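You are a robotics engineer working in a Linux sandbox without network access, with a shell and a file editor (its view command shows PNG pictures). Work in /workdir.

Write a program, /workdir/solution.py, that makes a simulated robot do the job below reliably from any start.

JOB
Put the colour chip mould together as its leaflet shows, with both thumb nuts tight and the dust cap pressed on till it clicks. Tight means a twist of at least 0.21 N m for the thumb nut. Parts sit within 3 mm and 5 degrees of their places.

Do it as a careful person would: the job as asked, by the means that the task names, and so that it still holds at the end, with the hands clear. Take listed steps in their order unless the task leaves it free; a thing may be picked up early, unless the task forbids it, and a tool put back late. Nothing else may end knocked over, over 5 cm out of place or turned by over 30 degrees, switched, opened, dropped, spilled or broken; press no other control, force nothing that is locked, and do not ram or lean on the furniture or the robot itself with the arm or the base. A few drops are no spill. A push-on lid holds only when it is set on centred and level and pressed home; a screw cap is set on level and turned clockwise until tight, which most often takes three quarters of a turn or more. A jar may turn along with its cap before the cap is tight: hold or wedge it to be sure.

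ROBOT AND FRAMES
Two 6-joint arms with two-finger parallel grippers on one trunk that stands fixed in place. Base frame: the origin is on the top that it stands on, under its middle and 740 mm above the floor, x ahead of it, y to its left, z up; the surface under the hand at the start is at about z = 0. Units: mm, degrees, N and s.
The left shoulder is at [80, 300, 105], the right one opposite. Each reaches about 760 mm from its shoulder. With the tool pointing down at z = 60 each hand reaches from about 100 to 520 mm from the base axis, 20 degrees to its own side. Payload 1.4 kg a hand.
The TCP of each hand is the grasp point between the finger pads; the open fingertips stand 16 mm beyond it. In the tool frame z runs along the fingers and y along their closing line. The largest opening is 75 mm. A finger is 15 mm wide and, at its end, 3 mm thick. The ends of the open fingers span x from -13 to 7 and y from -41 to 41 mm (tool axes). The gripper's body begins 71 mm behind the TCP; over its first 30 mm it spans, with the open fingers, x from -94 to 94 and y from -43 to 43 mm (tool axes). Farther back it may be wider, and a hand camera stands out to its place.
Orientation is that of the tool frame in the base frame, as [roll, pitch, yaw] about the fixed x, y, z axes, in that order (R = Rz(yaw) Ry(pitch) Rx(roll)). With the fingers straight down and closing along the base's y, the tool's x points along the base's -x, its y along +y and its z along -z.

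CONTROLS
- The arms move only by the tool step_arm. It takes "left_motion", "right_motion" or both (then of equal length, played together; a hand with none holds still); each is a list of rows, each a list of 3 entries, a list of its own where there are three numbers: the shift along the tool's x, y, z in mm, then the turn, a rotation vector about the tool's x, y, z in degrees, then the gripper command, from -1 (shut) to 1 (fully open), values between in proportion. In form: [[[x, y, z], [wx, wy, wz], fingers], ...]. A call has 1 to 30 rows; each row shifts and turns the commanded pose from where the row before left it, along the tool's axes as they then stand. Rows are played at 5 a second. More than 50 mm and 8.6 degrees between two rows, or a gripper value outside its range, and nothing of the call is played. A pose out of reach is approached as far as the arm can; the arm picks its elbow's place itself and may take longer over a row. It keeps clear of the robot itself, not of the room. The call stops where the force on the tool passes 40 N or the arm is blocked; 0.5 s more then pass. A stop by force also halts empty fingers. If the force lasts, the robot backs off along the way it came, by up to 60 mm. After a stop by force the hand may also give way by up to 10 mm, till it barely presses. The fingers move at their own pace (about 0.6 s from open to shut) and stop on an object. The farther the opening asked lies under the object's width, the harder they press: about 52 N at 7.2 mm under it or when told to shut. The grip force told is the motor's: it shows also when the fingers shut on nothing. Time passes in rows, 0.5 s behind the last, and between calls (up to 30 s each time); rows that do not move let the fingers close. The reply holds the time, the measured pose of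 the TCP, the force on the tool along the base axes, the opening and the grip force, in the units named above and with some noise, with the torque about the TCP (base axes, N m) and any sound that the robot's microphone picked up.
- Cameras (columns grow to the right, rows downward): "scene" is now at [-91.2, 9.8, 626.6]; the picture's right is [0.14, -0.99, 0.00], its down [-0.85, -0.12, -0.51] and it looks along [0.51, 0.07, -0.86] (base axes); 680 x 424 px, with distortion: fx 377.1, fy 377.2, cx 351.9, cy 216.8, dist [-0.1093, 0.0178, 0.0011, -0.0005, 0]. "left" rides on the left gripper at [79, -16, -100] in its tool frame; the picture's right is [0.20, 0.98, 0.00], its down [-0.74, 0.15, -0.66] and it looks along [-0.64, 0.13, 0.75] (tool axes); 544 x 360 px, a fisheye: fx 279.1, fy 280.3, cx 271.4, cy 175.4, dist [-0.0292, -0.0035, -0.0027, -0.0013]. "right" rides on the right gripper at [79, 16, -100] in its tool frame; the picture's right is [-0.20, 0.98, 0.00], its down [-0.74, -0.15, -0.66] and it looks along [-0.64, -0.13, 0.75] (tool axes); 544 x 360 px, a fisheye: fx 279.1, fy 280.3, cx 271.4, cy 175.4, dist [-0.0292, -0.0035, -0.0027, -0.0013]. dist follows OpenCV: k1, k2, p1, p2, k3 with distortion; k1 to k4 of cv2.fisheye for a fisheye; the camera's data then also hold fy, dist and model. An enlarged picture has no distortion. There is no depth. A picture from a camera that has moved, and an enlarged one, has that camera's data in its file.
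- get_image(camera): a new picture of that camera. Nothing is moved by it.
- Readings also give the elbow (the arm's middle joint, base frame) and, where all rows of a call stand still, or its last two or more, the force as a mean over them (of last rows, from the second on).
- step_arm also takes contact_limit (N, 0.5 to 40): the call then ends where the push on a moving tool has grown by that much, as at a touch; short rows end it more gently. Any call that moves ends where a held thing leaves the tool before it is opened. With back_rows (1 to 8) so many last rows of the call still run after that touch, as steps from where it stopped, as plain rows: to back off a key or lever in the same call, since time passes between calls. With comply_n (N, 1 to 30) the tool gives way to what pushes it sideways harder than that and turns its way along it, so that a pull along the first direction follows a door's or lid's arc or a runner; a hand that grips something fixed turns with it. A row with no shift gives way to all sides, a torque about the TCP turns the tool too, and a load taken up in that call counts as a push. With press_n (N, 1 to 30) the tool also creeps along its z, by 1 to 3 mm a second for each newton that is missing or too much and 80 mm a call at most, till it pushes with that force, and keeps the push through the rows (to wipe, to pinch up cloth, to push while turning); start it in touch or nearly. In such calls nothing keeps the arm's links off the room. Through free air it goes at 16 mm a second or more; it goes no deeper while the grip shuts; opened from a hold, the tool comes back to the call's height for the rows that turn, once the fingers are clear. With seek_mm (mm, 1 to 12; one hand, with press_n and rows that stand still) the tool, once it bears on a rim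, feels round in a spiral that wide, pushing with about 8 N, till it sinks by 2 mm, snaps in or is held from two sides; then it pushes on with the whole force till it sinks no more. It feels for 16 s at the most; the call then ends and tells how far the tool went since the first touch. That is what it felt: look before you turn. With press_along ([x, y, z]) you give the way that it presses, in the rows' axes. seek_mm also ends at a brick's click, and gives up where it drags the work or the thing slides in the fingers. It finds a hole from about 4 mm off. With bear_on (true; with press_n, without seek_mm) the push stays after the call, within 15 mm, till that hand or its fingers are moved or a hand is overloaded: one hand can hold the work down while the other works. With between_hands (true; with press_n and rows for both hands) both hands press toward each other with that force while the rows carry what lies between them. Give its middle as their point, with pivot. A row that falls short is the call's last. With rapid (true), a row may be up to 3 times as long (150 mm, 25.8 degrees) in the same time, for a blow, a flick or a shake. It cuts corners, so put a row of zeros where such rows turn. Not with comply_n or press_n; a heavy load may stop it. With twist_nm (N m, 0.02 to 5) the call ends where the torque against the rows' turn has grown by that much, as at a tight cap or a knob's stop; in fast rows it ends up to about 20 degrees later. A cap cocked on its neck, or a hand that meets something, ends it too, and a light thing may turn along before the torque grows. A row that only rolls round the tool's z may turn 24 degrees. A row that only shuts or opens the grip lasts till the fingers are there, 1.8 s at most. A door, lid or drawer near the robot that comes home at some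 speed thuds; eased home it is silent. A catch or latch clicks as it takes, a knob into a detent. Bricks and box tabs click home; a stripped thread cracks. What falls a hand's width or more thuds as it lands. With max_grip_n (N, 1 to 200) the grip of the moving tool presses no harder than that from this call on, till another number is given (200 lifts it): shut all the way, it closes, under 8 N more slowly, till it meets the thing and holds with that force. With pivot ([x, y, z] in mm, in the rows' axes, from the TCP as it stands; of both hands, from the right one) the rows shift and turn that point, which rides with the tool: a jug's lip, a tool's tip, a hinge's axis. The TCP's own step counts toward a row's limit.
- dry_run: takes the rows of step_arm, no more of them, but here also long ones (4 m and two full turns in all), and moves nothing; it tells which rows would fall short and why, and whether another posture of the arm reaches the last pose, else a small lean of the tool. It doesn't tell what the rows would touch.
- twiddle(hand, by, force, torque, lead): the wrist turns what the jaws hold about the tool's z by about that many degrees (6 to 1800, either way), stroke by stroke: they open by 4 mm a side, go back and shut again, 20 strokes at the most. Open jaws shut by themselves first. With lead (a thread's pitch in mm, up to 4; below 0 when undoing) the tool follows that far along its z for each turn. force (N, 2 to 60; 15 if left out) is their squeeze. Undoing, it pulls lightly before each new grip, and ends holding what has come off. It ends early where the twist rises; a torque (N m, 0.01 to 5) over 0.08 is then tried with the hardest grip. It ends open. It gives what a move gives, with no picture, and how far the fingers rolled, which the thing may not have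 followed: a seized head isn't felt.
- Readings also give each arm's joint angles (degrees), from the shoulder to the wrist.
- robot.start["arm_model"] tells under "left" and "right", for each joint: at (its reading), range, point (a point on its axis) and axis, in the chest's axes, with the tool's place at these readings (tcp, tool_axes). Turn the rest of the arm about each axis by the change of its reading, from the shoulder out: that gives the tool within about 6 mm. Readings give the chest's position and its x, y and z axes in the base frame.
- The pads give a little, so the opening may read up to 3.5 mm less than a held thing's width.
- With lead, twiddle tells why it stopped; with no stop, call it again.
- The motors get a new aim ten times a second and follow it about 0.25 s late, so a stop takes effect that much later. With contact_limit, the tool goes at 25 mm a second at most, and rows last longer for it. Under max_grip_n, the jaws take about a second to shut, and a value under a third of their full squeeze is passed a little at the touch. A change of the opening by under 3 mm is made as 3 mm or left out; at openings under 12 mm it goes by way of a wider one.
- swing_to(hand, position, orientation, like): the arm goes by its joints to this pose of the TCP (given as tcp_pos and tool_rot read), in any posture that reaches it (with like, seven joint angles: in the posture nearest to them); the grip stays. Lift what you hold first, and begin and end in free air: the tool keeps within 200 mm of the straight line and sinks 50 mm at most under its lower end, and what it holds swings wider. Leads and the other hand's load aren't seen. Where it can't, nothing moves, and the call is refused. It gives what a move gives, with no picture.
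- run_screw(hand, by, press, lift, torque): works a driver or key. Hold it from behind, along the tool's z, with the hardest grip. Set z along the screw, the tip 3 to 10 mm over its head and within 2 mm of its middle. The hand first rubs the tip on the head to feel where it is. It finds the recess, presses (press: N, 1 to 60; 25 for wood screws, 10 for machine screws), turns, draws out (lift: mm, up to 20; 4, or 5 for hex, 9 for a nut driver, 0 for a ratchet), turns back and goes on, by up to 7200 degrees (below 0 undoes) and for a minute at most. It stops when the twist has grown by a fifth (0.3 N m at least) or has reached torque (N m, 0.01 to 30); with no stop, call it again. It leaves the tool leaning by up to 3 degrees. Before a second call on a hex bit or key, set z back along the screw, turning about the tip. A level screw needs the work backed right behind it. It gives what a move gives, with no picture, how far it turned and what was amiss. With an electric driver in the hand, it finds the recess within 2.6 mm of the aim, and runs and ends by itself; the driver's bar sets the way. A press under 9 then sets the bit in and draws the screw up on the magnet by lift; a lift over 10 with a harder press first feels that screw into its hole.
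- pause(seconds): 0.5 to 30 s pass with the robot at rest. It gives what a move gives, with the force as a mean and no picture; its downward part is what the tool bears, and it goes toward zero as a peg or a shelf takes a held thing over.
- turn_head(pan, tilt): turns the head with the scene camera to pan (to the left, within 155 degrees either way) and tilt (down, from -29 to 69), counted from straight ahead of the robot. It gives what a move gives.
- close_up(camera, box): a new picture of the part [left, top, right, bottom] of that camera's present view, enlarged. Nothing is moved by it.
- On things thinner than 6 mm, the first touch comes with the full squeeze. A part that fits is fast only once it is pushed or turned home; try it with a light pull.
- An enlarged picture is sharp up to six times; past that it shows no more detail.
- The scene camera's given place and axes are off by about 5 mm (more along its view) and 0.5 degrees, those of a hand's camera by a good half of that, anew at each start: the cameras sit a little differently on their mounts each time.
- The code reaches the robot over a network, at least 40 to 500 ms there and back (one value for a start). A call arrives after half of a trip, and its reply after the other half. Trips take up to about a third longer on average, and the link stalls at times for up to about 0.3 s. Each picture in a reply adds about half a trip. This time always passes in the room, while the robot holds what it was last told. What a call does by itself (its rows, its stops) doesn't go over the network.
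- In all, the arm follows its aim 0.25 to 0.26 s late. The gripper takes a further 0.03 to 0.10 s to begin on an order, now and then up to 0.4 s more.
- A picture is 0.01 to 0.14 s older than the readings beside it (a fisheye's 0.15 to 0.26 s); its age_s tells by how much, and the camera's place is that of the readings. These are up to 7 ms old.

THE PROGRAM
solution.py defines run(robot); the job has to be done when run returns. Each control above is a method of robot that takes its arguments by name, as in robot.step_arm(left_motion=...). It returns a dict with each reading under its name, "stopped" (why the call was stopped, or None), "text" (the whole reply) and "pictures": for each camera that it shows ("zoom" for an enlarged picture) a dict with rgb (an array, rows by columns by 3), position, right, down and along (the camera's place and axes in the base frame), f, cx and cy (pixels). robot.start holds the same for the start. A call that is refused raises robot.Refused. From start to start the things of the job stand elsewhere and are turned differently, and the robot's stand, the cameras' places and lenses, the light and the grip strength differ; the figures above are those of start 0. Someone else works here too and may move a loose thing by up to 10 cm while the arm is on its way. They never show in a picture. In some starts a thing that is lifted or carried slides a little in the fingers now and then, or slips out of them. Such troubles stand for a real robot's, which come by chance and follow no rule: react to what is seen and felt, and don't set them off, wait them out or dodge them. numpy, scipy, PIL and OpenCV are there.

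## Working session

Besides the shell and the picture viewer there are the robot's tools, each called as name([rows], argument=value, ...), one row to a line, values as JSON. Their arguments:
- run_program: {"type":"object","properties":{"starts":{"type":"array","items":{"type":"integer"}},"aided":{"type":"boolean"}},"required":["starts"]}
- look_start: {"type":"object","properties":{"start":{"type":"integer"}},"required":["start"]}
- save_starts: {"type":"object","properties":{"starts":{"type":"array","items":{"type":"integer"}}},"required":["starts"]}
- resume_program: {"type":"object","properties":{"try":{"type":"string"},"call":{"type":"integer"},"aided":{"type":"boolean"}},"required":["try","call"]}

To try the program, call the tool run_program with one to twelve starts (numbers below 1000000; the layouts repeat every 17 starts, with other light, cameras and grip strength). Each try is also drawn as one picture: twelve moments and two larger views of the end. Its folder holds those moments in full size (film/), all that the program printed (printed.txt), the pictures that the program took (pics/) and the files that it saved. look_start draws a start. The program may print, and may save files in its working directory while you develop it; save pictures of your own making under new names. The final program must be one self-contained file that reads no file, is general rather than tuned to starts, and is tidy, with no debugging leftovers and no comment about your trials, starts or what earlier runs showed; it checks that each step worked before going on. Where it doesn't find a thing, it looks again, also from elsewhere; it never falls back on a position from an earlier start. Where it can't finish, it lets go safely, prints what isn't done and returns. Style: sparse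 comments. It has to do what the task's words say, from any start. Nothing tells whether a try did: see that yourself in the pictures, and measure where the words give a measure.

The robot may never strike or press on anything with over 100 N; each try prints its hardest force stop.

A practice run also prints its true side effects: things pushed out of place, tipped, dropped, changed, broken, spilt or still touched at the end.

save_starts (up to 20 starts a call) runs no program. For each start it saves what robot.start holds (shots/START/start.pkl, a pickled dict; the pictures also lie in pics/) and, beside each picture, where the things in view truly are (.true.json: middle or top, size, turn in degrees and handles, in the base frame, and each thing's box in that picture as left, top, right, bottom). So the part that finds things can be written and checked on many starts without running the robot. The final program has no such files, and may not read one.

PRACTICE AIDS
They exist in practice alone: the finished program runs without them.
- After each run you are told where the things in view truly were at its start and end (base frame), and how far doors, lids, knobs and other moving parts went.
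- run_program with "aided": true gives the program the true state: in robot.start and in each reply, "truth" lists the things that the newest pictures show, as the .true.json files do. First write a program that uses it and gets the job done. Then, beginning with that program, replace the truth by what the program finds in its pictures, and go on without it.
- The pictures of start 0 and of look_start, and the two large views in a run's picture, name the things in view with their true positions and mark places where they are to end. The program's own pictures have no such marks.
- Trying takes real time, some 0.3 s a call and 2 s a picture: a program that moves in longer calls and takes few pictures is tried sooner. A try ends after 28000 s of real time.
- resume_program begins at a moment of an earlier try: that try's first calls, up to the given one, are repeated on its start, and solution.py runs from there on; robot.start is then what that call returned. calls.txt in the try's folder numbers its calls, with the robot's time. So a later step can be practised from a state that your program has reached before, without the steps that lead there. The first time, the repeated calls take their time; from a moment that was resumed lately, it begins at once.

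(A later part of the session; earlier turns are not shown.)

```bash
cd /workdir && cat src/a_geom.py src/b_parts.py src/c_vision.py
```

```text
"""Assembles the colour chip mould with two arms, guided by edge models of its parts.

Poses are 4 x 4 matrices in mm; angles are degrees. A twist is (shift, turn) in a pose's own axes.
"""
from collections import Counter, defaultdict
from functools import lru_cache
from itertools import product

import cv2
import numpy as np
from scipy.spatial import ConvexHull
from scipy.spatial.transform import Rotation

norm = np.linalg.norm
UP = np.array([0.0, 0.0, 1.0])


class Failed(Exception):
    """A step did not work."""


# ---------------------------------------------------------------- geometry

def turn(vector):
    return cv2.Rodrigues(np.radians(np.asarray(vector, float)))[0]


def turn_of(R):
    return Rotation.from_matrix(R).as_rotvec(degrees=True)


def pose(p=(0, 0, 0), R=np.eye(3)):
    T = np.eye(4)
    T[:3, :3], T[:3, 3] = R, p
    return T


def spin(x=0.0, y=0.0, z=0.0):
    return pose(R=turn([x, y, z]))


def shift(x=0.0, y=0.0, z=0.0):
    return pose((x, y, z))


def raised(T, by):
    return shift(z=by) @ T


def drawn_back(T, by):
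    """A tool's pose, raised in the plane between its fingers; next to an arm's foot it backs out along them."""
    cramped = np.hypot(T[0, 3] - 60, abs(T[1, 3]) - 300) < 135
    return pose(by * (-T[:3, 2] if cramped else unit(UP - T[2, 1] * T[:3, 1]))) @ T


def inv(T):
    return pose(-T[:3, :3].T @ T[:3, 3], T[:3, :3].T)


def apply(T, X):
    return np.asarray(X, float) @ T[:3, :3].T + T[:3, 3]


def moved(T, twist):
    return T @ pose(twist[:3], turn(twist[3:]))


def twist_to(A, B):
    D = inv(A) @ B
    return np.r_[D[:3, 3], turn_of(D[:3, :3])]


def unit(v):
    return v / (norm(v, axis=-1, keepdims=True) + 1e-12)


def angle(a, b):
    return np.degrees(np.arctan2(norm(np.cross(a, b)), np.dot(a, b)))


def swing(a, b):
    """The shortest turn that takes direction a to direction b."""
    return turn(unit(np.cross(a, b)) * angle(a, b))


def corners(low, high):
    return np.array([[x, y, z] for x in (low[0], high[0]) for y in (low[1], high[1])
                     for z in (low[2], high[2])], float)


def ring(x, y, z, r, n):
    a = np.arange(n) * 2 * np.pi / n
    return np.column_stack([x + r * np.cos(a), y + r * np.sin(a), np.full(n, float(z))])


def block(low, high):
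    return Solid(corners(low, high))


class Solid:
    """A convex body."""

    def __init__(self, points):
        hull = ConvexHull(points)
        self.points = hull.points[hull.vertices]
        self.planes = np.unique(hull.equations.round(4), axis=0)
        self.middle = (self.points.min(0) + self.points.max(0)) / 2
        self.radius = norm(self.points - self.middle, axis=1).max()
        pairs = {(min(a, b), max(a, b)) for face in hull.simplices for a, b in zip(face, np.roll(face, 1))}
        skin = np.vstack([np.linspace(hull.points[a], hull.points[b], 12) for a, b in pairs])
        cells = np.round(skin / max(3.0, self.radius / 8))
        self.skin = np.vstack([self.points, skin[np.unique(cells, axis=0, return_index=True)[1]]])

    def distance(self, X):
        return (X @ self.planes[:, :3].T + self.planes[:, 3]).max(1)

    def hides(self, eye, X, grow):
        """Which of the points X lie behind this body, seen from eye."""
        gap = self.planes[:, :3] @ eye + self.planes[:, 3] - grow
        rate = (X - eye) @ self.planes[:, :3].T + 1e-9
        at = -gap / rate
        enter = np.where(rate < 0, at, 0).max(1)
        return (enter > 0) & (enter < np.where(rate < 0, 1, at).min(1, initial=1))


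class Shape:
    """The edges that a thing shows and the convex bodies that it is made of."""

    def __init__(self, step=1.0, solids=()):
        self.step = step
        self.edges = np.zeros((0, 7))
        self.walls = []
        self.solids = list(solids)

    def path(self, points, weight=1.0):
        points = np.asarray(points, float)
            n = max(1, round(norm(b - a) / self.step))
            X = a + np.outer((np.arange(n) + 0.5) / n, b - a)
            self.edges = np.r_[self.edges, np.c_[X, np.tile(np.r_[unit(b - a), weight], (n, 1))]]
        return self

    def frame(self, x, y, z, weight=1.0, at=(0, 0)):
        return self.path(np.add([(x, y, z), (-x, y, z), (-x, -y, z), (x, -y, z), (x, y, z)], (*at, 0)), weight)

    def circle(self, r, z, x=0.0, y=0.0, weight=1.0):
        n = max(20, round(2 * np.pi * r / self.step))
        X = ring(x, y, z, r, n)
        self.edges = np.r_[self.edges, np.c_[X, np.cross(UP, X - (x, y, z)) / r, np.full(n, weight)]]
        return self

    def box(self, x, y, low, high, foot=1.0, at=(0, 0)):
        points = corners((-x, -y, low), (x, y, high)) + (*at, 0)
        self.solids.append(Solid(points))
        for post in points.reshape(4, 2, 3):
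            self.path(post, foot)
        return self.frame(x, y, high, 1.0, at).frame(x, y, low, foot, at)

    def lathe(self, profile, x=0.0, y=0.0):
        """A convex turned body; profile lists (radius, height, weight of that rim)."""
        self.solids.append(Solid(np.vstack([ring(x, y, z, r, 24) for r, z, _ in profile])))
        for r, z, weight in profile:
            if weight:
                self.circle(r, z, x, y, weight)
        for (r, z, _), (r2, z2, _) in zip(profile, profile[1:]):
            if r == r2:
                self.walls.append((x, y, r, z, z2))
        return self

    def join(self, other, T):
        rows = other.edges.copy()
        rows[:, :3], rows[:, 3:6] = apply(T, rows[:, :3]), rows[:, 3:6] @ T[:3, :3].T
        rows[:, 6] *= other.step / self.step
        self.edges = np.r_[self.edges, rows]
        self.solids += [Solid(apply(T, solid.points)) for solid in other.solids]
        return self

    def outline(self, eye):
        """Rows of point, direction and weight for the edges that are seen from eye."""
        rows = [self.edges]
        for x, y, r, low, high in self.walls:
            far = np.hypot(eye[0] - x, eye[1] - y)
            if far > r:
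                n = max(2, round((high - low) / self.step))
                z = low + (np.arange(n) + 0.5) * (high - low) / n
                for side in (-1, 1):
                    a = np.arctan2(eye[1] - y, eye[0] - x) + side * np.arccos(r / far)
                    row = np.tile([x + r * np.cos(a), y + r * np.sin(a), 0, 0, 0, 1, 1], (n, 1))
                    row[:, 2] = z
                    rows.append(row)
        rows = np.vstack(rows)
        for solid in self.solids:
            rows = rows[~solid.hides(eye, rows[:, :3], -0.1)]
        return rows

    @property
    def points(self):
        return np.vstack([solid.points for solid in self.solids])


def gap(a, A, b, B, limit):
    """The distance between shapes a and b at poses A and B, or the limit if it is more."""
    there, back = inv(B) @ A, inv(A) @ B
    middles, radii = apply(there, [s.middle for s in a.solids]), np.array([s.radius for s in a.solids])
    for other in b.solids:
        for i in np.flatnonzero(other.distance(middles) - radii < limit):
            solid = a.solids[i]
            limit = min(limit, other.distance(apply(there, solid.skin)).min(),
                        solid.distance(apply(back, other.skin)).min())
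    return limit


# ---------------------------------------------------------------- the kit

BOARD_TOP = 8.0
PAD = np.array([-1.0, 0.0, 16.0])   # middle of the fingertips' end, in the tool's frame


class Kind:
    """A kind of thing, with the turns that leave it alike, the ways it may lie and the ways to grip it.

    A grip pinches the part at a height on its axis, with the fingertips a bite beyond that point.
    """

    def __init__(self, name, colour, shape, twins=(), turned=False, heights=(0,), bites=(0,), axes=(1,), count=1):
        self.name, self.colour, self.shape, self.turned, self.count = name, colour, shape, turned, count
        self.squeeze = 12 if colour == 'red' else 200
        self.half = shape.points.max(0)
        self.radius = norm(shape.points, axis=1).max()
        self.pallor = 0.25 / self.radius * (len(bites) > 1)   # how much smaller than its model it may look
        twins = [np.eye(4), *twins]
        self.alike = np.array([T @ spin(z=a) for T in twins for a in range(0, 360 if turned else 1, 15)])
        self.faces = [np.eye(4), spin(y=90), spin(y=180)]
        if turned:
            self.faces = self.faces[:4 - len(twins)]
            tilts = [(0, 1), (25, 8), (55, 14), (90, 20), (125, 14), (155, 8), (180, 1)][:10 - 3 * len(twins)]
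            ways = [(1, 1, lean, height, bite) for lean in np.arange(-142.5, 143, 7.5) for height in heights
                    for bite in bites if bite >= 2 or np.abs(turn([0, lean, 0])[0, ::2]) @ (5.1, bite) > 2.8]
            ways += [(2, 1, 0, 0, bite) for bite in bites if bite >= 2]
            attitudes = [spin(z=(180 if tilt == 90 and len(twins) > 1 else 360) * i / n) @ spin(y=tilt)
                         for tilt, n in tilts for i in range(n)]
        else:
            self.faces += [spin(x=90), spin(y=-90), spin(x=-90)][:5 - 2 * len(twins)]
            self.faces = self.faces if len(axes) > 1 else self.faces[:1]
            ways = [(axis, side, lean, 0, bite) for axis in axes for side in (1, -1)
                    for lean in (np.arange(-180, 180, 7.5) if len(axes) > 1 else range(-28, 29, 4)) for bite in bites]
            attitudes = [spin(z=a) @ face for face in self.faces
                         for a in np.arange(0, 360 if len(axes) > 1 else 180, 400 / self.radius)]
        self.stances = [raised(T, -self.bottom(T)) for T in attitudes]
        self.grips = np.array([self.grip(*way) for way in ways])
        self.widths = np.array([2 * self.half[way[0]] for way in ways])
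        self.flaws = np.array([0.35 * (max(bites) - bite) + 0.15 * abs(height - heights[0]) + 2 * (axis == 2)
                               for axis, _, _, height, bite in ways])

    @staticmethod
    def grip(axis, side, lean, height, bite):
        closing = side * np.eye(3)[axis]
        along = -UP if axis < 2 else np.eye(3)[0]
        R = np.column_stack([np.cross(closing, along), closing, along])
        return pose(height * UP, R) @ spin(y=lean) @ pose(bite * UP - PAD)

    def turn_between(self, A, B):
        """The angle between two poses of such a part, apart from turns that leave it alike."""
        D = inv(A) @ B @ self.alike
        cosine = D[:, 2, 2] if self.turned else (np.trace(D, axis1=1, axis2=2) - 2) / 2
        return np.degrees(np.arccos(min(1, cosine.max())))

    def bottom(self, T):
        return apply(T, self.shape.points)[:, 2].min()


def board_shape():
    shape = Shape(4.0).box(150, 320, 0, BOARD_TOP, 0).box(15, 95, BOARD_TOP, 20, 0.5, (85, 200))
    shape.box(20, 20, BOARD_TOP, 22, 0.5, (87, -155))
    shape.solids += [block((42, y - 4, BOARD_TOP), (108, y + 4, 16)) for y in (18, -58)]
    return shape


def leaflet_shape():
    lean = spin(y=30)
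    shape = Shape(4.0, [Solid(apply(lean, corners((0, -210, -2), (4, 210, 305))))])
    for y in (-210, -203, -101, 0, 101, 203, 210):
        shape.path(apply(lean, [(0, y, 8), (0, y, 180)]), 0.5)
    for z in (0, 7, 96):
        shape.path(apply(lean, [(0, -203, z), (0, 203, z)]))
    return shape


def stand_shape():
    """The head's pole and the feet of the arms."""
    shape = Shape(4.0).lathe([(42, 60, 0), (42, 300, 0)]).lathe([(54, 0, 0), (42, 60, 0)])
    for y in (-300, 300):
        shape.lathe([(42, 0, 0), (42, 55, 0), (60, 80, 0), (60, 140, 0)], 60, y)
        shape.solids.append(block((24, y - 100, 0), (96, y + 100, 3)))
    return shape


def bolster_shape():
    shape = Shape(2.0).box(95, 38, -22, 0, 0.3).frame(47.1, 21.8, 0)
    for k in (-1, 1):
        shape.circle(6.6, 0, 58 * k, -16 * k).lathe([(4, 0, 0), (4, 45.3, 0.3), (3, 46.3, 1)], 80 * k)
    return shape


def plate_shape():
    shape = Shape(2.0).box(95, 26, -7, 7, 0.3).circle(7.5, 7)
    for k in (-1, 1):
        shape.circle(6.6, 7, 58 * k, -16 * k).circle(5, 7, 80 * k).circle(6, 7, 37.3 * k, 11 * k)
    return shape


def runner_shape():
    shape = Shape(1.0, [block((-10, -21, -13), (10, 21, 10)), block((-10, 3.2, 10), (10, 21, 13)),
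                        block((-10, -21, 10), (10, -3.2, 13))]).frame(10, 21, -13)
    for k in (-1, 1):
        shape.path([(-10, 3.2 * k, 13), (-10, 21 * k, 13), (10, 21 * k, 13), (10, 3.2 * k, 13)])
        shape.path([(-10, 3.2 * k, 13), (10, 3.2 * k, 13)], 1.5)
        shape.path([(10 * k, -3.2, 13), (10 * k, -3.2, 10), (10 * k, 3.2, 10), (10 * k, 3.2, 13)], 2)
        for side in (-1, 1):
            shape.path([(10 * k, 21 * side, -13), (10 * k, 21 * side, 13)])
    return shape


def insert_shape():
    shape = Shape(1.0).box(18, 21, -13, 13).frame(13.9, 18.2, 13, 0.1, (2.1, 0)).circle(5.25, 11.5, 9.3, 11, 2.5)
    shape.path([(-18, -2, 13), (-18, -2, 12), (-18, 2, 12), (-18, 2, 13)], 3)
    shape.solids = [block((-18, -21, -13), (18, 21, 11.5)), block((-18, 18.2, 11.5), (18, 21, 13)),
                    block((-18, -21, 11.5), (18, -18.2, 13))]
    return shape


def pin_shape(r, h, bevel):
    return Shape(0.5).lathe([(r - bevel, -h, 1), (r, bevel - h, 1), (r, h - bevel, 1), (r - bevel, h, 1)])


STAND = Kind('stand', None, stand_shape())
BOARD = Kind('kit board', 'blue', board_shape())
LEAFLET = Kind('leaflet', None, leaflet_shape())
FINGERS, CLOTH = (Kind(name, None, Shape(1.0, [block((0, 0, 0), (1, 1, 1))])) for name in ('fingers', 'cloth'))
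BOLSTER = Kind('bolster', 'steel', bolster_shape(), [spin(z=180)])
RUNNER = Kind('runner block', 'black', runner_shape(), [spin(z=180)], bites=(-2.5, 2, 6), axes=(0, 1, 2))
INSERT = Kind('cavity insert', 'brass', insert_shape(), bites=(-2.5, 2, 6), axes=(0, 1, 2), count=2)
CORE_PIN = Kind('core pin', 'black', pin_shape(4.9, 14.5, 1.4), [spin(x=180)], True,
                heights=(2, 6, 9.5), bites=(0, 1.5, 3, 4.5, 7), count=2)
GUIDE_PIN = Kind('guide pin', 'steel', pin_shape(5.9, 21, 1.7), [spin(x=180)], True,
                 heights=(5, 11, 16), bites=(1, 2.2, 3.5, 5, 8), count=2)
PLATE = Kind('top plate', 'steel', plate_shape(), [spin(z=180)], bites=(5, 10))
NUT = Kind('thumb nut', 'black', Shape(0.7).lathe([(9.1, -9, 1), (9.1, -2.9, 0)])
           .lathe([(13.6, -2.9, 1), (13.6, 8, 0), (12.9, 9, 1)]).circle(4.2, 9).circle(4.2, -9),
           turned=True, heights=(3, 0), bites=(4, 7, 9.5), count=2)
BUSH = Kind('sprue bush', 'steel', Shape(0.7).lathe([(5.4, -17, 0.5), (6.8, -15.6, 0.5), (6.8, -3.2, 0)])
            .lathe([(12, -3.2, 1), (12, 15.5, 1), (10.5, 17, 1)]),
            turned=True, heights=(7, 2), bites=(4, 7.5))
RING = Kind('locating ring', 'orange', Shape(1.0).lathe([(22, -5.5, 1), (22, 4.7, 1), (21.2, 5.5, 1)])
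            .circle(13.4, 5.5).circle(13, -5.5), [spin(x=180)], True, bites=(2, 3.8))
CAP = Kind('dust cap', 'red', Shape(1.0).lathe([(15, -8, 1), (15, 6.5, 1), (13.5, 8, 1)]).circle(12, -8),
           turned=True, heights=(0, -3), bites=(3, 6))
UPPER_ARM = Shape(4.0).lathe([(30, -55, 0), (62, -20, 0), (62, 264, 0)])
PARTS = (PLATE, INSERT, RING, CAP, RUNNER, NUT, BUSH, GUIDE_PIN, CORE_PIN)
< truncated lines 360-375 >
...ce(0, 6), slice(5, 9)):
            shape.solids.append(Solid(np.vstack([np.c_[x, k * y, z][part] for x in (front, back)
                                                 for y in (inner, outer)])))
    shape.solids += [block((-108, -46, -110), (18, 46, -66)), block((-85, -40, -205), (-3, 40, -110)),
                     block((0, -16 * side - 20, -135), (99, -16 * side + 20, -82))]
    return shape


# ---------------------------------------------------------------- seeing

def camera_pose(data):
    axes = np.column_stack([data['right'], data['down'], data['along']])
    return pose(data['position'], Rotation.from_matrix(axes).as_matrix())


def to_pixels(lens, X):
    """Pixels of points that are given in the camera's frame."""
    x = X[:, :2] / np.maximum(X[:, 2:], 1.0)
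    k = lens.get('dist')
    if k is not None:
        r = norm(x, axis=1, keepdims=True) + 1e-9
        if lens.get('model') == 'fisheye':
            t = np.arctan(r)
            x = x / r * t * (1 + k[0] * t ** 2 + k[1] * t ** 4 + k[2] * t ** 6 + k[3] * t ** 8)
        else:
            r = np.minimum(r, 1.6)
            x = x * (1 + k[0] * r ** 2 + k[1] * r ** 4)
    return x * (lens['f'], lens.get('fy', lens['f'])) + (lens['cx'], lens['cy'])


def slopes(picture):
    """Products of a picture's slopes along x and y, summed over its colours."""
    gx, gy = (cv2.Sobel(picture, cv2.CV_32F, *d) / 8 for d in ((1, 0), (0, 1)))
    return [(a * b).sum(2) for a, b in ((gx, gx), (gx, gy), (gy, gy))]


class View:
    """A picture, its camera, and the bodies that may hide things in it."""

    def __init__(self, data, camera):
        self.lens, self.camera = data, camera
        self.block([])
        self.eye = camera.eye(camera.belief.x, data)
        self.rgb = np.asarray(data['rgb'])
        self.size = np.array(self.rgb.shape[1::-1])
        self.grain = max(0.5, float(np.median(norm(np.diff(self.tone, axis=1), axis=2))))

    @property
    @lru_cache(2)
    def tone(self):
        return cv2.GaussianBlur(np.sqrt(np.float32(self.rgb) + 12) * 20, (0, 0), 0.8)

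    def pixels(self, X):
        return to_pixels(self.lens, apply(inv(self.eye), np.atleast_2d(X)))

    def ray(self, uv):
        """The direction to a pixel of an enlarged picture."""
        return unit(self.eye[:3, :3] @ np.r_[(uv - (self.lens['cx'], self.lens['cy'])) / self.lens['f'], 1])

    def at_height(self, point, z):
        """The point at height z that is seen behind or before this one."""
        eye = self.eye[:3, 3]
        return eye + (point - eye) * (z - eye[2]) / (point[..., 2:] - eye[2])

    @property
    @lru_cache(2)
    def tints(self):
        hue, depth, light = cv2.split(cv2.cvtColor(cv2.blur(np.float32(self.rgb) / 255, (3, 3)), cv2.COLOR_RGB2HSV))
        tints = {'brass': (np.abs(hue - 50) < 18) & (depth > 0.35), 'orange': (np.abs(hue - 23) < 13) & (depth > 0.5),
                 'red': (np.abs(hue - 180) > 166) & (depth > 0.38),
                 'black': (light < 0.33) | (light < 0.55 * np.percentile(light, 90)) & (depth < 0.3)}
        tints['steel'] = ~np.any([tints['brass'], tints['orange'], tints['red'], light < 0.15], 0)
        tints['blue'] = (np.abs(hue - 215) < 25) & (depth > 0.3) & (light > 0.25)
        return tints

    def cover(self, bodies, margin=0):
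        """A mask of where these convex bodies, given by their corners, lie in the picture."""
        mask = np.zeros(self.rgb.shape[:2], np.uint8)
        for points in bodies:
            points = points[apply(inv(self.eye), points)[:, 2] > 20]
            if len(points):
                hull = cv2.convexHull(np.clip(self.pixels(points), -2e4, 2e4).astype(np.int32))
                cv2.fillConvexPoly(mask, hull, 1)
                cv2.polylines(mask, [hull], True, 1, 1 + int(2 * margin))
        return mask > 0

    def patches(self, colour, z):
        """The convex outlines at height z of the large patches of a colour on the table, the largest first."""
        x, y = np.meshgrid(np.arange(-50, 560, 2.0), np.arange(-760, 760, 2.0))
        uv = self.pixels(np.c_[x.ravel(), y.ravel(), np.full(x.size, z)]).reshape(*x.shape, 2)
        plan = cv2.remap(self.tints[colour].astype(np.uint8), uv.astype(np.float32), None, cv2.INTER_NEAREST)
        plan = cv2.morphologyEx(plan, cv2.MORPH_OPEN, np.ones((3, 3)))
        rims = [rim for rim in cv2.findContours(plan, cv2.RETR_EXTERNAL, cv2.CHAIN_APPROX_SIMPLE)[0]
                if cv2.contourArea(rim) > 1200]
        return [(2 * cv2.convexHull(rim)[:, 0] + (x[0, 0], y[0, 0])).astype(np.float32)
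                for rim in sorted(rims, key=cv2.contourArea, reverse=True)]

    def knots(self, mask, size):
        """Pixels round which sharp edges of several directions crowd within the mask, the clearest first."""
        xx, xy, yy = slopes(self.tone - cv2.GaussianBlur(self.tone, (0, 0), 2.5))
        weight = mask * (xx + yy) / (xx + yy + (2 + 2 * self.grain) ** 2) * (xx + yy > (1 + self.grain) ** 2)
        bent = weight * np.array([xx + yy, xx - yy, 2 * xy]) / (xx + yy + 1e-6)
        step = max(1, int(size / 5))
        total, a, b = (cv2.GaussianBlur(cv2.blur(layer, (step, step))[::step, ::step], (0, 0), size / step,
                                        borderType=cv2.BORDER_CONSTANT) for layer in bent.astype(np.float32))
        crowd = (total - np.hypot(a, b)) * size
        peaks = np.argwhere((crowd >= cv2.dilate(crowd, np.ones((5, 5)))) & (crowd > 0.15))
        return step * peaks[np.argsort(-crowd[tuple(peaks.T)])][:, ::-1]

    def inside(self, uv, border=3):
        return ((uv > border) & (uv < self.size - 1 - border)).all(-1)

    def scale(self, points):
        """Pixels to a mm at a point, or amid several."""
        return self.lens['f'] / max(apply(inv(self.eye), points)[..., 2].mean(), 1.0)

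    def block(self, things):
        placed = [(solid, T) for shape, T in ((thing.shape, thing.T) for thing in things) for solid in shape.solids]
        self.blockers = [(solid, inv(T)) for solid, T in placed]
        self.balls = np.reshape([(*apply(T, solid.middle), solid.radius) for solid, T in placed], (-1, 4))

    def outline(self, shape, T, blocked=True):
        eye = self.eye[:3, 3]
        rows = shape.outline(apply(inv(T), eye))
        X = apply(T, rows[:, :3])
        seen = self.inside(self.pixels(X))
        if blocked and seen.any():
            middle = X[seen].mean(0)
            ray, to = unit(middle - eye), self.balls[:, :3] - eye
            aside = norm(to - np.outer(to @ ray, ray), axis=1) - self.balls[:, 3]
            for i in np.flatnonzero(aside < norm(X[seen] - middle, axis=1).max() + 1):
                solid, back = self.blockers[i]
                seen &= ~solid.hides(apply(back, eye), apply(back, X), 0.4)
        return rows[seen]

    def trace(self, rows, T):
        """Pixels, normals and weights of outline rows; edges seen end-on count less."""
        X = apply(T, rows[:, :3])
        uv = self.pixels(X)
        along = self.pixels(apply(T, rows[:, :3] + 0.1 * rows[:, 3:6])) - uv
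        weight = rows[:, 6] * np.minimum(1, norm(along, axis=1) / (0.1 * self.scale(X)))
        return uv, unit(along)[:, ::-1] * (1, -1), weight

    def crossings(self, uv, normal, reach):
        """Offsets along each normal and how clear an edge peaks there (0 to 1)."""
        d = np.arange(-reach - 2, reach + 2.01, 0.5)
        profile = 0
        for t in (-2, -1, 0, 1, 2):
            at = (uv + t * normal[:, ::-1] * (1, -1))[:, None] + d[:, None] * normal[:, None]
            profile = profile + cv2.remap(self.tone, at.astype(np.float32), None, cv2.INTER_LINEAR,
                                          borderMode=cv2.BORDER_REPLICATE)
        slope = norm(profile[:, 3:] - profile[:, :-3], axis=2) / 7.5
        a, b, c = slope[:, :-2], slope[:, 1:-1], slope[:, 2:]
        offset = d[1:-4] + 0.75 + 0.25 * np.clip((c - a) / (2 * b - a - c + 1e-6), -1, 1)
        return offset, np.where((b >= a) & (b > c), b * b / (b * b + (1.2 + self.grain) ** 2), 0)

    @lru_cache(4)
    def edge_maps(self, shrink):
        """How clear an edge lies near each pixel of the shrunk picture, for twelve normals."""
        xx, xy, yy = slopes(cv2.resize(self.tone, None, fx=1 / shrink, fy=1 / shrink, interpolation=cv2.INTER_AREA))
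        maps = []
        for a in np.arange(12) * np.pi / 12:
            across = np.maximum((xx - yy) * np.cos(2 * a) + 2 * xy * np.sin(2 * a) - 0.6 * (xx + yy), 0)
            clear = (across / (across + 0.4 * (2.5 + self.grain) ** 2)).astype(np.float32)
            maps.append(cv2.GaussianBlur(clear, (0, 0), 0.7) - 0.5 * cv2.blur(clear, (9, 9)))
        return np.array(maps)

    @lru_cache(2)
    def padded_maps(self, shrink, pad):
        return np.pad(self.edge_maps(shrink), ((0, 0), (pad, pad + 1), (pad, pad + 1)))


def spread(T, shifts, turns):
    """Covariance of a twist of T from standard deviations along and about the outer axes."""
    R = np.kron(np.eye(2), T[:3, :3])
    return R.T @ np.diag(np.r_[np.broadcast_to(shifts, 3), np.broadcast_to(turns, 3)] ** 2.0) @ R


class Fit:
    """A pose, how much of its outline is borne out (0 to 1), and what the pictures alone say of it."""

    def __init__(self, T, score=0.0, seen=0.0, info=np.zeros((6, 6)), pull=np.zeros(6)):
        self.T, self.score, self.seen, self.info, self.pull = T, score, seen, info, pull
        self.evidence = seen * (score - 0.5)


def gleam(shape, T, view):
    """A bonus or penalty: a lying guide pin has faint sides, but bright streaks along it that end with it."""
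    if shape is not GUIDE_PIN.shape or abs(T[2, 2]) > 0.3:
        return 0.0
    r, _, h = GUIDE_PIN.half
    s, t = np.meshgrid(np.linspace(-0.6, 0.6, 15) * r, np.r_[-h - 7, np.linspace(-0.8, 0.8, 7) * h, h + 7])
    across = unit(np.cross(T[:3, 2], T[:3, 3] - view.eye[:3, 3]))
    uv = view.pixels(T[:3, 3] + np.outer(s, across) + np.outer(t, T[:3, 2])).reshape(*s.shape, 2)
    strip = cv2.remap(view.tone, np.float32(uv), None, cv2.INTER_LINEAR, borderMode=cv2.BORDER_REPLICATE).mean(2)
    strip -= strip.mean(1, keepdims=True)
    streaks = np.median(strip[1:-1], 0)
    beyond = np.clip(strip[[0, -1]] @ streaks / (streaks @ streaks + 1e-6), 0, 1).mean()
    ridge = np.abs(np.diff(streaks)).sum() - abs(streaks[0] - streaks[-1])
    return 0.4 * (ridge / (ridge + 80) * (1 - beyond) - 0.4)


def refine(shape, T, view, prior, cov, off=1.0):
    """Moves the pose T, whose edges may be off by some mm, till they lie on those of the view."""
    stiffness, rows = np.linalg.inv(cov), view.outline(shape, T)
    if len(rows) < 6:
        return Fit(T)
    scale = view.scale(apply(T, rows[:, :3]))
    fine = max(0.8, 0.17 * scale)
    for width in (*np.geomspace(max(off * scale, 2 * fine), fine, 7), fine):
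        rows = view.outline(shape, T)
        if len(rows) < 6:
            return Fit(T)
        uv, normal, weight = view.trace(rows, T)
        offset, clear = view.crossings(uv, normal, np.ceil(2.5 * width))
        likely = clear * np.exp(-0.5 * (offset / width) ** 2)
        best = np.arange(len(uv)), likely.argmax(1)
        J = np.column_stack([((view.pixels(apply(moved(T, d), rows[:, :3])) - uv) * normal).sum(1)
                             for d in 0.01 * np.eye(6)]) / 0.01
        w = weight * likely[best] * min(1, 40 / weight.sum()) / (0.5 * width) ** 2
        info, pull = J.T @ (J * w[:, None]), J.T @ (w * offset[best])
        step = np.linalg.solve(info + stiffness, pull + stiffness @ twist_to(T, prior))
        T = moved(T, step)
    score = np.average(likely[best], weights=weight) + gleam(shape, T, view)
    return Fit(T, score, weight.sum() * shape.step, info, pull - info @ step)


def shaken(fit, fitted, merit, enough):
    """Starts a middling fit anew from near by, since it may have caught the wrong one of two close rims."""
    for nudge in np.random.default_rng(0).normal(0, np.repeat([0.7, 4], 3), (20, 6)):
        if 0.38 < fit.score < enough:
            fit = max(fit, fitted(moved(fit.T, nudge), 0.5), key=merit)
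    return fit


def slide(shape, T, view, reach, grid, blocked=True):
    """The two best (score, pose) pairs when the shape is slid up to reach mm across the view."""
    rows = view.outline(shape, T, blocked)
    if len(rows) < 6:
        return []
    length = rows[:, 6].sum() * shape.step
    rows = rows[::1 + len(rows) // 120]
    scale = view.scale(apply(T, rows[:, :3]))
    shrink = int(np.clip(round(scale * grid), 1, 10))
    uv, normal, weight = view.trace(rows, T)
    n = 4 * int(np.ceil(reach * scale / shrink / 4))
    maps = view.padded_maps(shrink, n)
    bins = np.round(np.arctan2(normal[:, 1], normal[:, 0]) * 12 / np.pi).astype(int) % 12
    weight = weight / (np.bincount(bins, weight)[bins] + 1e-6) ** 0.25
    score = np.zeros((2 * n + 1, 2 * n + 1), np.float32)
    for (u, v), b, w in zip(np.round((uv + 0.5) / shrink - 0.5).astype(int), bins, weight / weight.sum()):
        score += w * maps[b, v:v + 2 * n + 1, u:u + 2 * n + 1]
    peaks = np.argwhere(score >= cv2.dilate(score, np.ones((5, 5))))
    hits = [(score[v, u], pose(view.eye[:3, :3] @ np.array([u - n, v - n, 0]) * shrink / scale) @ T)
            for v, u in peaks[np.argsort(-score[tuple(peaks.T)])[:12]]]
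    return sorted((((score + gleam(shape, T, view)) * length ** 0.5, T) for score, T in hits), key=lambda hit: -hit[0])[:2]


def grid_for(kind):
    return float(np.clip(kind.radius / 14, 0.8, 2.0))


def sweep(kind, shape, guesses, view, reach, count=7):
    """Likely poses of a part that lies about as in one of the guesses, up to reach mm from it."""
    hits = [(score, pose(view.at_height(T[:3, 3], guess[2, 3]), T[:3, :3])) for guess in guesses
            for score, T in slide(shape, guess, view, reach, grid_for(kind), False)]
    hits.sort(key=lambda hit: -hit[0])
    return [T for _, T in hits if T[2, 2] > 0.99][:1] + [T for _, T in hits[:count]]


def polish(kind, shape, hits, view, favourite=None, fully=True):
    """The best fit that the hits lead to; in doubt an upright one, or one that lies like the favourite fit."""
    def fitted(T, off, height):
        prior = pose(view.at_height(T[:3, 3], height), T[:3, :3])
        cov = spread(prior, (4, 4, 3), 10)
        cov[5, 5] *= 0.01 if kind.turned else 1
        return refine(shape, prior, view, prior, cov, off)

    def merit(fit):
        alike = favourite is not None and kind.turn_between(fit.T, favourite.T) < 25
        return fit.evidence + 0.1 * kind.radius * ((fit.T[2, 2] > 0.8) + 2 * alike)

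    fits = [fitted(T, 1.2 * grid_for(kind), T[2, 3]) for T in hits] + [favourite] * bool(favourite)
    best = max(fits, key=merit, default=Fit(np.eye(4)))
    if fully and fits and len(kind.faces) > 1:
        height = best.T[2, 3]
        best = shaken(best, lambda T, off: fitted(T, off, height), merit, 0.78)
        best = max([best, *(fitted(best.T @ spin(*flip), 0.5, best.T[2, 3]) for flip in 180 * np.eye(3))], key=merit)
    return best
```

```bash
cd /workdir && tail -22 src/b_parts.py && cat src/d_belief.py src/e_arm.py
```

```text
@lru_cache(None)
def hand_shape(opening, side):
    """The hand in the tool's frame: two fingers, the body, the wrist and the camera."""
    z = np.array([16, 14.5, 7, 0, -6, -12, -30, -50, -70])
    front = np.array([5.2, 6.6, 7.2, 7.2, 7.3, 7.3, 9.2, 9.9, 11])
    back = np.array([-5, -6.9, -13.7, -19.4, -23, -27.9, -42.5, -53.4, -80])
    outer = opening / 2 + np.array([0, 2, 3, 4.2, 5.2, 6.1, 12.2, 20.1, 21])
    inner = opening / 2 + 0.04 * np.maximum(0, -6 - z)
    shape = Shape(1.0)
    for k in (-1, 1):
        shape.path(np.c_[front, k * outer, z][:-1])
        if opening > 30:
            shape.path(np.r_[[(front[0], k * inner[0], z[0])], np.c_[back, k * inner, z][:-1]])
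        for part in (slice(0, 6), slice(5, 9)):
            shape.solids.append(Solid(np.vstack([np.c_[x, k * y, z][part] for x in (front, back)
                                                 for y in (inner, outer)])))
    shape.solids += [block((-108, -46, -110), (18, 46, -66)), block((-85, -40, -205), (-3, 40, -110)),
                     block((0, -16 * side - 20, -135), (99, -16 * side + 20, -82))]
    return shape




# ---------------------------------------------------------------- what is known

class Belief:
    """One Kalman filter over the errors of arms and cameras and the poses of things."""

    def __init__(self):
        self.x, self.P = np.zeros(0), np.zeros((0, 0))
        self.things = []

    def add(self, mean, deviation):
        slots = len(self.x) + np.arange(len(mean))
        self.x, self.P = np.r_[self.x, mean], np.pad(self.P, (0, len(mean)))
        self.P[slots, slots] = np.square(deviation)
        return slots

    def fade(self, slots, keep, fresh):
        """Keeps that share of what is known of the slots and adds a fresh covariance."""
        self.x[slots] *= keep
        self.P[slots] *= np.reshape(keep, (-1, 1))
        self.P[:, slots] *= keep
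        self.P[np.ix_(slots, slots)] += fresh

    def expect(self, thing, view):
        """Where the thing should appear, the Jacobian of that pose and its covariance."""
        def seen(x):
            T = inv(view.camera.eye(x, view.lens)) @ thing.pose(x)
            return pose(T[:3, 3] * (1 + x[thing.shrink]), T[:3, :3])

        T, H = seen(self.x), np.zeros((6, len(self.x)))
        for i in {*thing.slots, *thing.shrink, *view.camera.lens_slots}:
            x = self.x.copy()
            x[i] += 0.01
            H[:, i] = twist_to(T, seen(x)) / 0.01
        return view.eye @ T, H, H @ self.P @ H.T + 1e-4 * np.eye(6)

    def match(self, thing, view):
        """The best fit of a thing near where it is expected."""
        T, _, S = self.expect(thing, view)
        kind, shape = thing.kind, thing.shape
        draws = np.random.default_rng(0).multivariate_normal(np.zeros(6), S, 40)
        across = np.std(draws[:, :3] @ T[:3, :3].T @ view.eye[:3, :2], 0).max()
        wobble = np.radians(draws[:, 3:].std(0).max()) * norm(shape.edges[:, :3], axis=1).max()
        guesses = [T] + [moved(T, d) for d in draws[:int(3 * wobble ** 2)]]
        hits = [hit for G in guesses for hit in slide(shape, G, view, 3 * across + 1, grid_for(kind))]
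        hits = sorted(hits, key=lambda hit: -hit[0])[:4]

        def fitted(guess, off):
            fit = refine(shape, guess, view, T, S, off)
            off = twist_to(T, fit.T)
            fit.surprise = off @ np.linalg.solve(S, off)
            return fit

        def merit(fit):
            return fit.score - 0.003 * fit.surprise

        fit = max((fitted(G, np.clip(wobble, 0.7, 2.5)) for G in (T, *(hit[1] for hit in hits))), key=merit)
        for draw in draws * 0.8 if kind is FINGERS else ():   # one finger may fit while the other doesn't
            fit = fit if fit.score > 0.78 else max(fit, fitted(moved(T, draw), 2.5), key=merit)
        return shaken(fit, fitted, merit, 0.7) if len(kind.faces) > 1 else fit

    def learn(self, thing, view, fit):
        T, H, S = self.expect(thing, view)
        floor = spread(inv(view.eye) @ T, (0.12, 0.12, 0.004 * norm(T[:3, 3] - view.eye[:3, 3])), 0.15)
        gain = self.P @ H.T @ np.linalg.inv(np.eye(6) + fit.info @ (S + floor))
        self.x += gain @ (fit.info @ twist_to(T, fit.T) + fit.pull)
        self.P -= gain @ fit.info @ H @ self.P
        self.P = (self.P + self.P.T) / 2
        for other in self.things:
            other.local = moved(other.local, self.x[other.own])
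            self.x[other.own] = 0
        view.eye = view.camera.eye(self.x, view.lens)


class Thing:
    """Something with an uncertain pose, either in the room or riding on a hand or another thing."""

    def __init__(self, belief, kind, T, cov):
        self.belief, self.kind, self.shape = belief, kind, kind.shape
        self.own = belief.add(np.zeros(6), 0)
        self.shrink = belief.add([0], kind.pallor)
        self.sighted, self.misses = False, 0
        self.put(T, cov)
        belief.things.append(self)

    def put(self, T, cov, parent=None):
        self.parent = parent
        self.local = inv(parent.T) @ T if parent else T
        self.belief.fade(self.own, 0, cov)

    def loosen(self, shifts, turns):
        self.belief.fade(self.own, 1, spread(self.T, shifts, turns))

    def pose(self, x):
        T = moved(self.local, x[self.own])
        return self.parent.pose(x) @ T if self.parent else T

    @property
    def T(self):
        return self.pose(self.belief.x)

    def bodies(self):
        """Corners of its convex bodies, but for the board that things lie on and the pole that the head is on."""
        return [apply(self.T, solid.points) for solid in self.shape.solids[self.kind in (STAND, BOARD):]]

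    @property
    def slots(self):
        return [*self.own, *(self.parent.slots if self.parent else ())]


class Head:
    """The scene camera."""

    def __init__(self, robot, belief):
        self.robot, self.belief = robot, belief
        self.lens_slots = belief.add(np.zeros(6), [4, 4, 8, 0.45, 0.45, 0.45])
        self.lens = robot.start['pictures']['scene']

    def eye(self, x, lens):
        return moved(camera_pose(lens), x[self.lens_slots])

    def face(self, point):
        self.robot.turn_head(pan=float(np.degrees(np.arctan2(point[1], point[0] + 65))), tilt=60)
        self.lens = self.robot.get_image(camera='scene')['pictures']['scene']
        return View(self.lens, self)

    def look(self, points):
        size = np.array(self.lens['rgb'].shape[1::-1])
        uv = np.clip(View(self.lens, self).pixels(points), 0, size)
        half = np.maximum(np.ptp(uv, axis=0), size / 6) / 2
        middle = np.clip((uv.min(0) + uv.max(0)) / 2, half, size - half)
        reply = self.robot.close_up(camera='scene', box=[int(v) for v in (*(middle - half), *(middle + half))])
        return View(reply['pictures']['zoom'], self)


# ---------------------------------------------------------------- the arms

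class Chain:
    """Kinematics of one arm, from the robot's own model of it."""

    def __init__(self, model, chest):
        real = norm(model['axis'], axis=1) > 0.5
        self.at, self.range, self.point, self.axis = (np.array(model[key], float)[real]
                                                      for key in ('at', 'range', 'point', 'axis'))
        self.point, self.axis = self.point + chest, unit(self.axis)
        self.home = pose(np.add(model['tcp'], chest),
                         Rotation.from_matrix(np.transpose(model['tool_axes'])).as_matrix())
        wrist = self.point[5] + self.axis[5] * ((self.point[4] - self.point[5]) @ self.axis[5])
        self.wrist = apply(inv(self.home), wrist)
        self.links = norm(np.diff([*self.point[1:4], wrist], axis=0), axis=1)
        self.offset = norm((self.point[1] - self.point[0])[:2])
        at = self.angles(self.home)
        self.sign = np.sign(np.diag([self.angles(self.tool(self.at + d)) - at for d in np.eye(6)]))
        self.zero = self.at - self.sign * at
        self.range[2, 0] = self.zero[2] + 22

    def frames(self, q):
        """The tool's pose, a point on each joint and each joint's axis."""
        T, points, axes = np.eye(4), [], []
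        for point, axis, by in zip(self.point, self.axis, q - self.at):
            points.append(apply(T, point))
            axes.append(T[:3, :3] @ axis)
            R = turn(axis * by)
            T = T @ pose(point - R @ point, R)
        return T @ self.home, np.array(points), np.array(axes)

    def tool(self, q):
        return self.frames(q)[0]

    def angles(self, T):
        upper, fore, hand = self.links
        x, z = T[..., :3, 0], T[..., :3, 2]
        W = T[..., :3, 3] + T[..., :3, :3] @ self.wrist - (*self.point[0, :2], self.point[1, 2])
        out = unit(W * (1, 1, 0))
        pitch = np.arctan2((z * out).sum(-1), z[..., 2]) % (2 * np.pi)
        r = (W * out).sum(-1) - self.offset - hand * np.sin(pitch)
        h = W[..., 2] - hand * np.cos(pitch)
        c = (r * r + h * h - upper ** 2 - fore ** 2) / (2 * upper * fore)
        elbow = np.where(c < 1, np.arccos(np.clip(c, -1, 1)), 1 - c)
        shoulder = np.arctan2(r, h) - np.arctan2(fore * np.sin(elbow), upper + fore * np.cos(elbow))
        ahead = out * np.cos(pitch)[..., None] - UP * np.sin(pitch)[..., None]
        return np.degrees(np.stack([
            np.arctan2(W[..., 1], W[..., 0]), shoulder, elbow, pitch - shoulder - elbow,
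            np.arcsin(np.clip((z * np.cross(UP, out)).sum(-1), -1, 1)),
            np.arctan2((np.cross(ahead, x) * z).sum(-1), (ahead * x).sum(-1))], -1))

    def joints(self, T):
        return self.zero + self.sign * self.angles(T)

    def slack(self, q):
        return np.minimum(q - self.range[:, 0], self.range[:, 1] - q).min(-1)

    def burden(self, q):
        """Rough torque of the arm's own weight on each joint, N m."""
        T, points, axes = self.frames(q)
        middles = np.array([points[1:3].mean(0), points[2:4].mean(0), points[4], apply(T, (-35, 0, -110))])
        weights = np.array([13, 10, 7, 9]) * (np.arange(6)[:, None] <= (1, 2, 4, 5))
        levers = (weights[:, :, None] * (middles - points[:, None])).sum(1) / 1000
        return (np.cross(levers, -UP) * axes).sum(1)


class Arm:
    """An arm with its camera. T is where the tool truly is; read and aim are in the motors' terms."""
    PLAY = 0.15

    def __init__(self, robot, name, belief):
        self.robot, self.name, self.belief = robot, name, belief
        self.side = 1 if name == 'left' else -1
        self.chain = Chain(robot.start['arm_model'][name], robot.start['chest position'])
        self.offsets = belief.add(np.zeros(6), 1.5)
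        self.play = belief.add(np.zeros(6), self.PLAY)
        self.give = belief.add([0, 0.03, 0, 0.7, 0.6, 0.6], [0, 0.08, 0.12, 0.4, 0.4, 0.8])
        self.base = belief.add(np.zeros(6), [9, 3, 3, 0.5, 0.7, 0.1])
        self.slots = [*self.offsets, *self.play, *self.give, *self.base]
        self.mount = belief.add(np.zeros(6), [3, 3, 3, 0.35, 0.35, 0.35])
        self.lens_slots = [*self.slots, *self.mount]
        self.q = self.load = self.origin = None
        self.snapped = False
        self.note(robot.start)
        self.aim, self.lag, self.fingers = self.read, np.zeros(3), 1.0
        self.lens = robot.start['pictures'][name]
        self.seat = inv(self.read) @ camera_pose(self.lens)

    def note(self, reply):
        position, rot, self.opening = (reply[f'{self.name}_{key}'] for key in ('tcp_pos', 'tool_rot', 'opening'))
        self.reply = reply
        self.snapped |= any(word in str(reply.get('heard')) for word in ('snap', 'click'))
        self.stand(pose(position, Rotation.from_euler('xyz', rot, degrees=True).as_matrix()))

    def stand(self, read):
        before = self.q
        self.read, self.q = read, self.chain.joints(read)
        self.torques = self.chain.burden(self.q)
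        self.rest = inv(self.chain.tool(self.q)) @ self.read
        if before is not None:
            keep = np.exp(-np.abs(self.q - before) / 8)
            self.belief.fade(self.play, keep, np.diag(self.PLAY ** 2 * (1 - keep ** 2)))

    def footing(self, x):
        foot = pose(self.chain.point[0])
        return moved(foot, x[self.base]) @ inv(foot)

    def bend(self, x, torques):
        return x[self.offsets] + x[self.play] + x[self.give] * torques

    def pose(self, x):
        return self.footing(x) @ self.chain.tool(self.q + self.bend(x, self.torques)) @ self.rest

    @property
    def T(self):
        return self.pose(self.belief.x)

    @property
    def force(self):
        return np.array(self.reply[self.name + '_contact_force'])

    @property
    def shape(self):
        return hand_shape(round(self.opening), self.side)

    def bodies(self):
        """Corners of convex bodies that hold the links and the hand."""
        joints, ball = self.chain.frames(self.q)[1], corners([-42] * 3, [42] * 3)
        return ([np.r_[a + ball, b + ball] for a, b in zip(joints[1:4], joints[2:5])]
                + [apply(self.T, solid.points) for solid in self.shape.solids])

    def eye(self, x, lens=None):
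        return moved(self.pose(x) @ self.seat, x[self.mount])

    def joints(self, T):
        """About the joint readings at which the tool truly stands at T; takes arrays of poses too."""
        x = self.belief.x
        return self.chain.joints(inv(self.footing(x)) @ T) - x[self.offsets]

    def tool(self, q):
        x = self.belief.x
        return self.footing(x) @ self.chain.tool(q + x[self.offsets])

    def reading(self, T):
        """What the motors read when the tool truly stands at T."""
        x = self.belief.x
        bare = inv(self.footing(x)) @ T
        q = self.chain.joints(bare)
        rest = inv(self.chain.tool(q)) @ bare
        return self.chain.tool(q - self.bend(x, self.chain.burden(q - x[self.offsets]))) @ rest

    def can(self, legs, *poses):
        """Whether the robot finds these legs, and then these poses, in reach and clear of itself."""
        way = sum(legs, [])[::-1]
        aims = [self.aim, *map(self.reading, [*way[::len(way) // (30 - len(poses)) + 1][::-1], *poses])]
        rows = [[*twist_to(a, b).reshape(2, 3).tolist(), self.fingers] for a, b in zip(aims, aims[1:])]
        return 'short' not in self.robot.dry_run(**{self.name + '_motion': rows})['text']

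    def play_rows(self, rows, **options):
        self.note(self.robot.step_arm(**{self.name + '_motion': rows}, **options))

    def follow(self, aims, step=25.0, still=1, **options):
        """Plays rows through these aims; raises Failed if the arm is stopped."""
        rows, marks, at = [], [], self.aim
        for aim in aims:
            way, start = twist_to(at, aim), at
            n = int(max(norm(way[:3]) / step, norm(way[3:]) / 8)) + 1
            for i in range(1, n + 1):
                to = moved(start, way * i / n)
                rows.append([*twist_to(at, to).reshape(2, 3).tolist(), self.fingers])
                marks.append(at := to)
        rows += [[[0, 0, 0], [0, 0, 0], self.fingers]] * still
        marks += [at] * still
        for i in range(0, len(rows), 30):
            self.play_rows(rows[i:i + 30], **options)
            if self.reply['stopped']:
                self.aim, self.lag = self.read, np.zeros(3)
                raise Failed(f'the {self.name} arm was stopped: {self.reply["stopped"]}')
            self.aim = marks[i:i + 30][-1]

    def trace(self, poses, step=25.0, still=1, **options):
        self.follow([pose(self.lag) @ self.reading(T) for T in poses], step, still, **options)

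    def reach(self, poses, step):
        """Goes through the poses in free air and checks that the tool has come along."""
        for _ in range(2):
            self.trace(poses, step)
            off = twist_to(self.aim, self.read)
            if norm(off[:3]) < 20 and norm(off[3:]) < 4:
                return
            self.aim, self.lag, poses = self.read, np.zeros(3), poses[-1:]
            if norm(off[:3]) > 70 or norm(off[3:]) > 20:
                break
        raise Failed(f'the {self.name} arm does not get to its goal')

    def go(self, T, within=1.0, tries=4, step=15.0):
        """Goes straight to T and makes up for sag and friction."""
        for _ in range(tries):
            self.reach([T], step)
            miss = self.reading(T)[:3, 3] - self.read[:3, 3]
            if norm(miss * (1, 1, 0.4)) < within:
                break
            self.lag = self.lag + 0.7 * miss

    def grip(self, opening, squeeze=None):
        self.fingers = float(np.clip(opening / 37.5 - 1, -1, 1))
        self.play_rows([[[0, 0, 0], [0, 0, 0], self.fingers]] * 2, **({'max_grip_n': squeeze} if squeeze else {}))

    def look(self, points):
        """An enlarged picture that holds these points, as far as the camera sees them."""
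        size = np.array(self.lens['rgb'].shape[1::-1])
        uv = np.clip(to_pixels(self.lens, apply(inv(self.eye(self.belief.x)), points)), 0, size)
        half = np.clip(np.ptp(uv, axis=0).max() / 2 + 12, 46, 165)
        middle = np.clip((uv.min(0) + uv.max(0)) / 2, half, size - half)
        reply = self.robot.close_up(camera=self.name, box=[int(v) for v in (*(middle - half), *(middle + half))])
        self.stand(camera_pose(reply['pictures']['zoom']) @ inv(self.seat))
        return View(reply['pictures']['zoom'], self)
```

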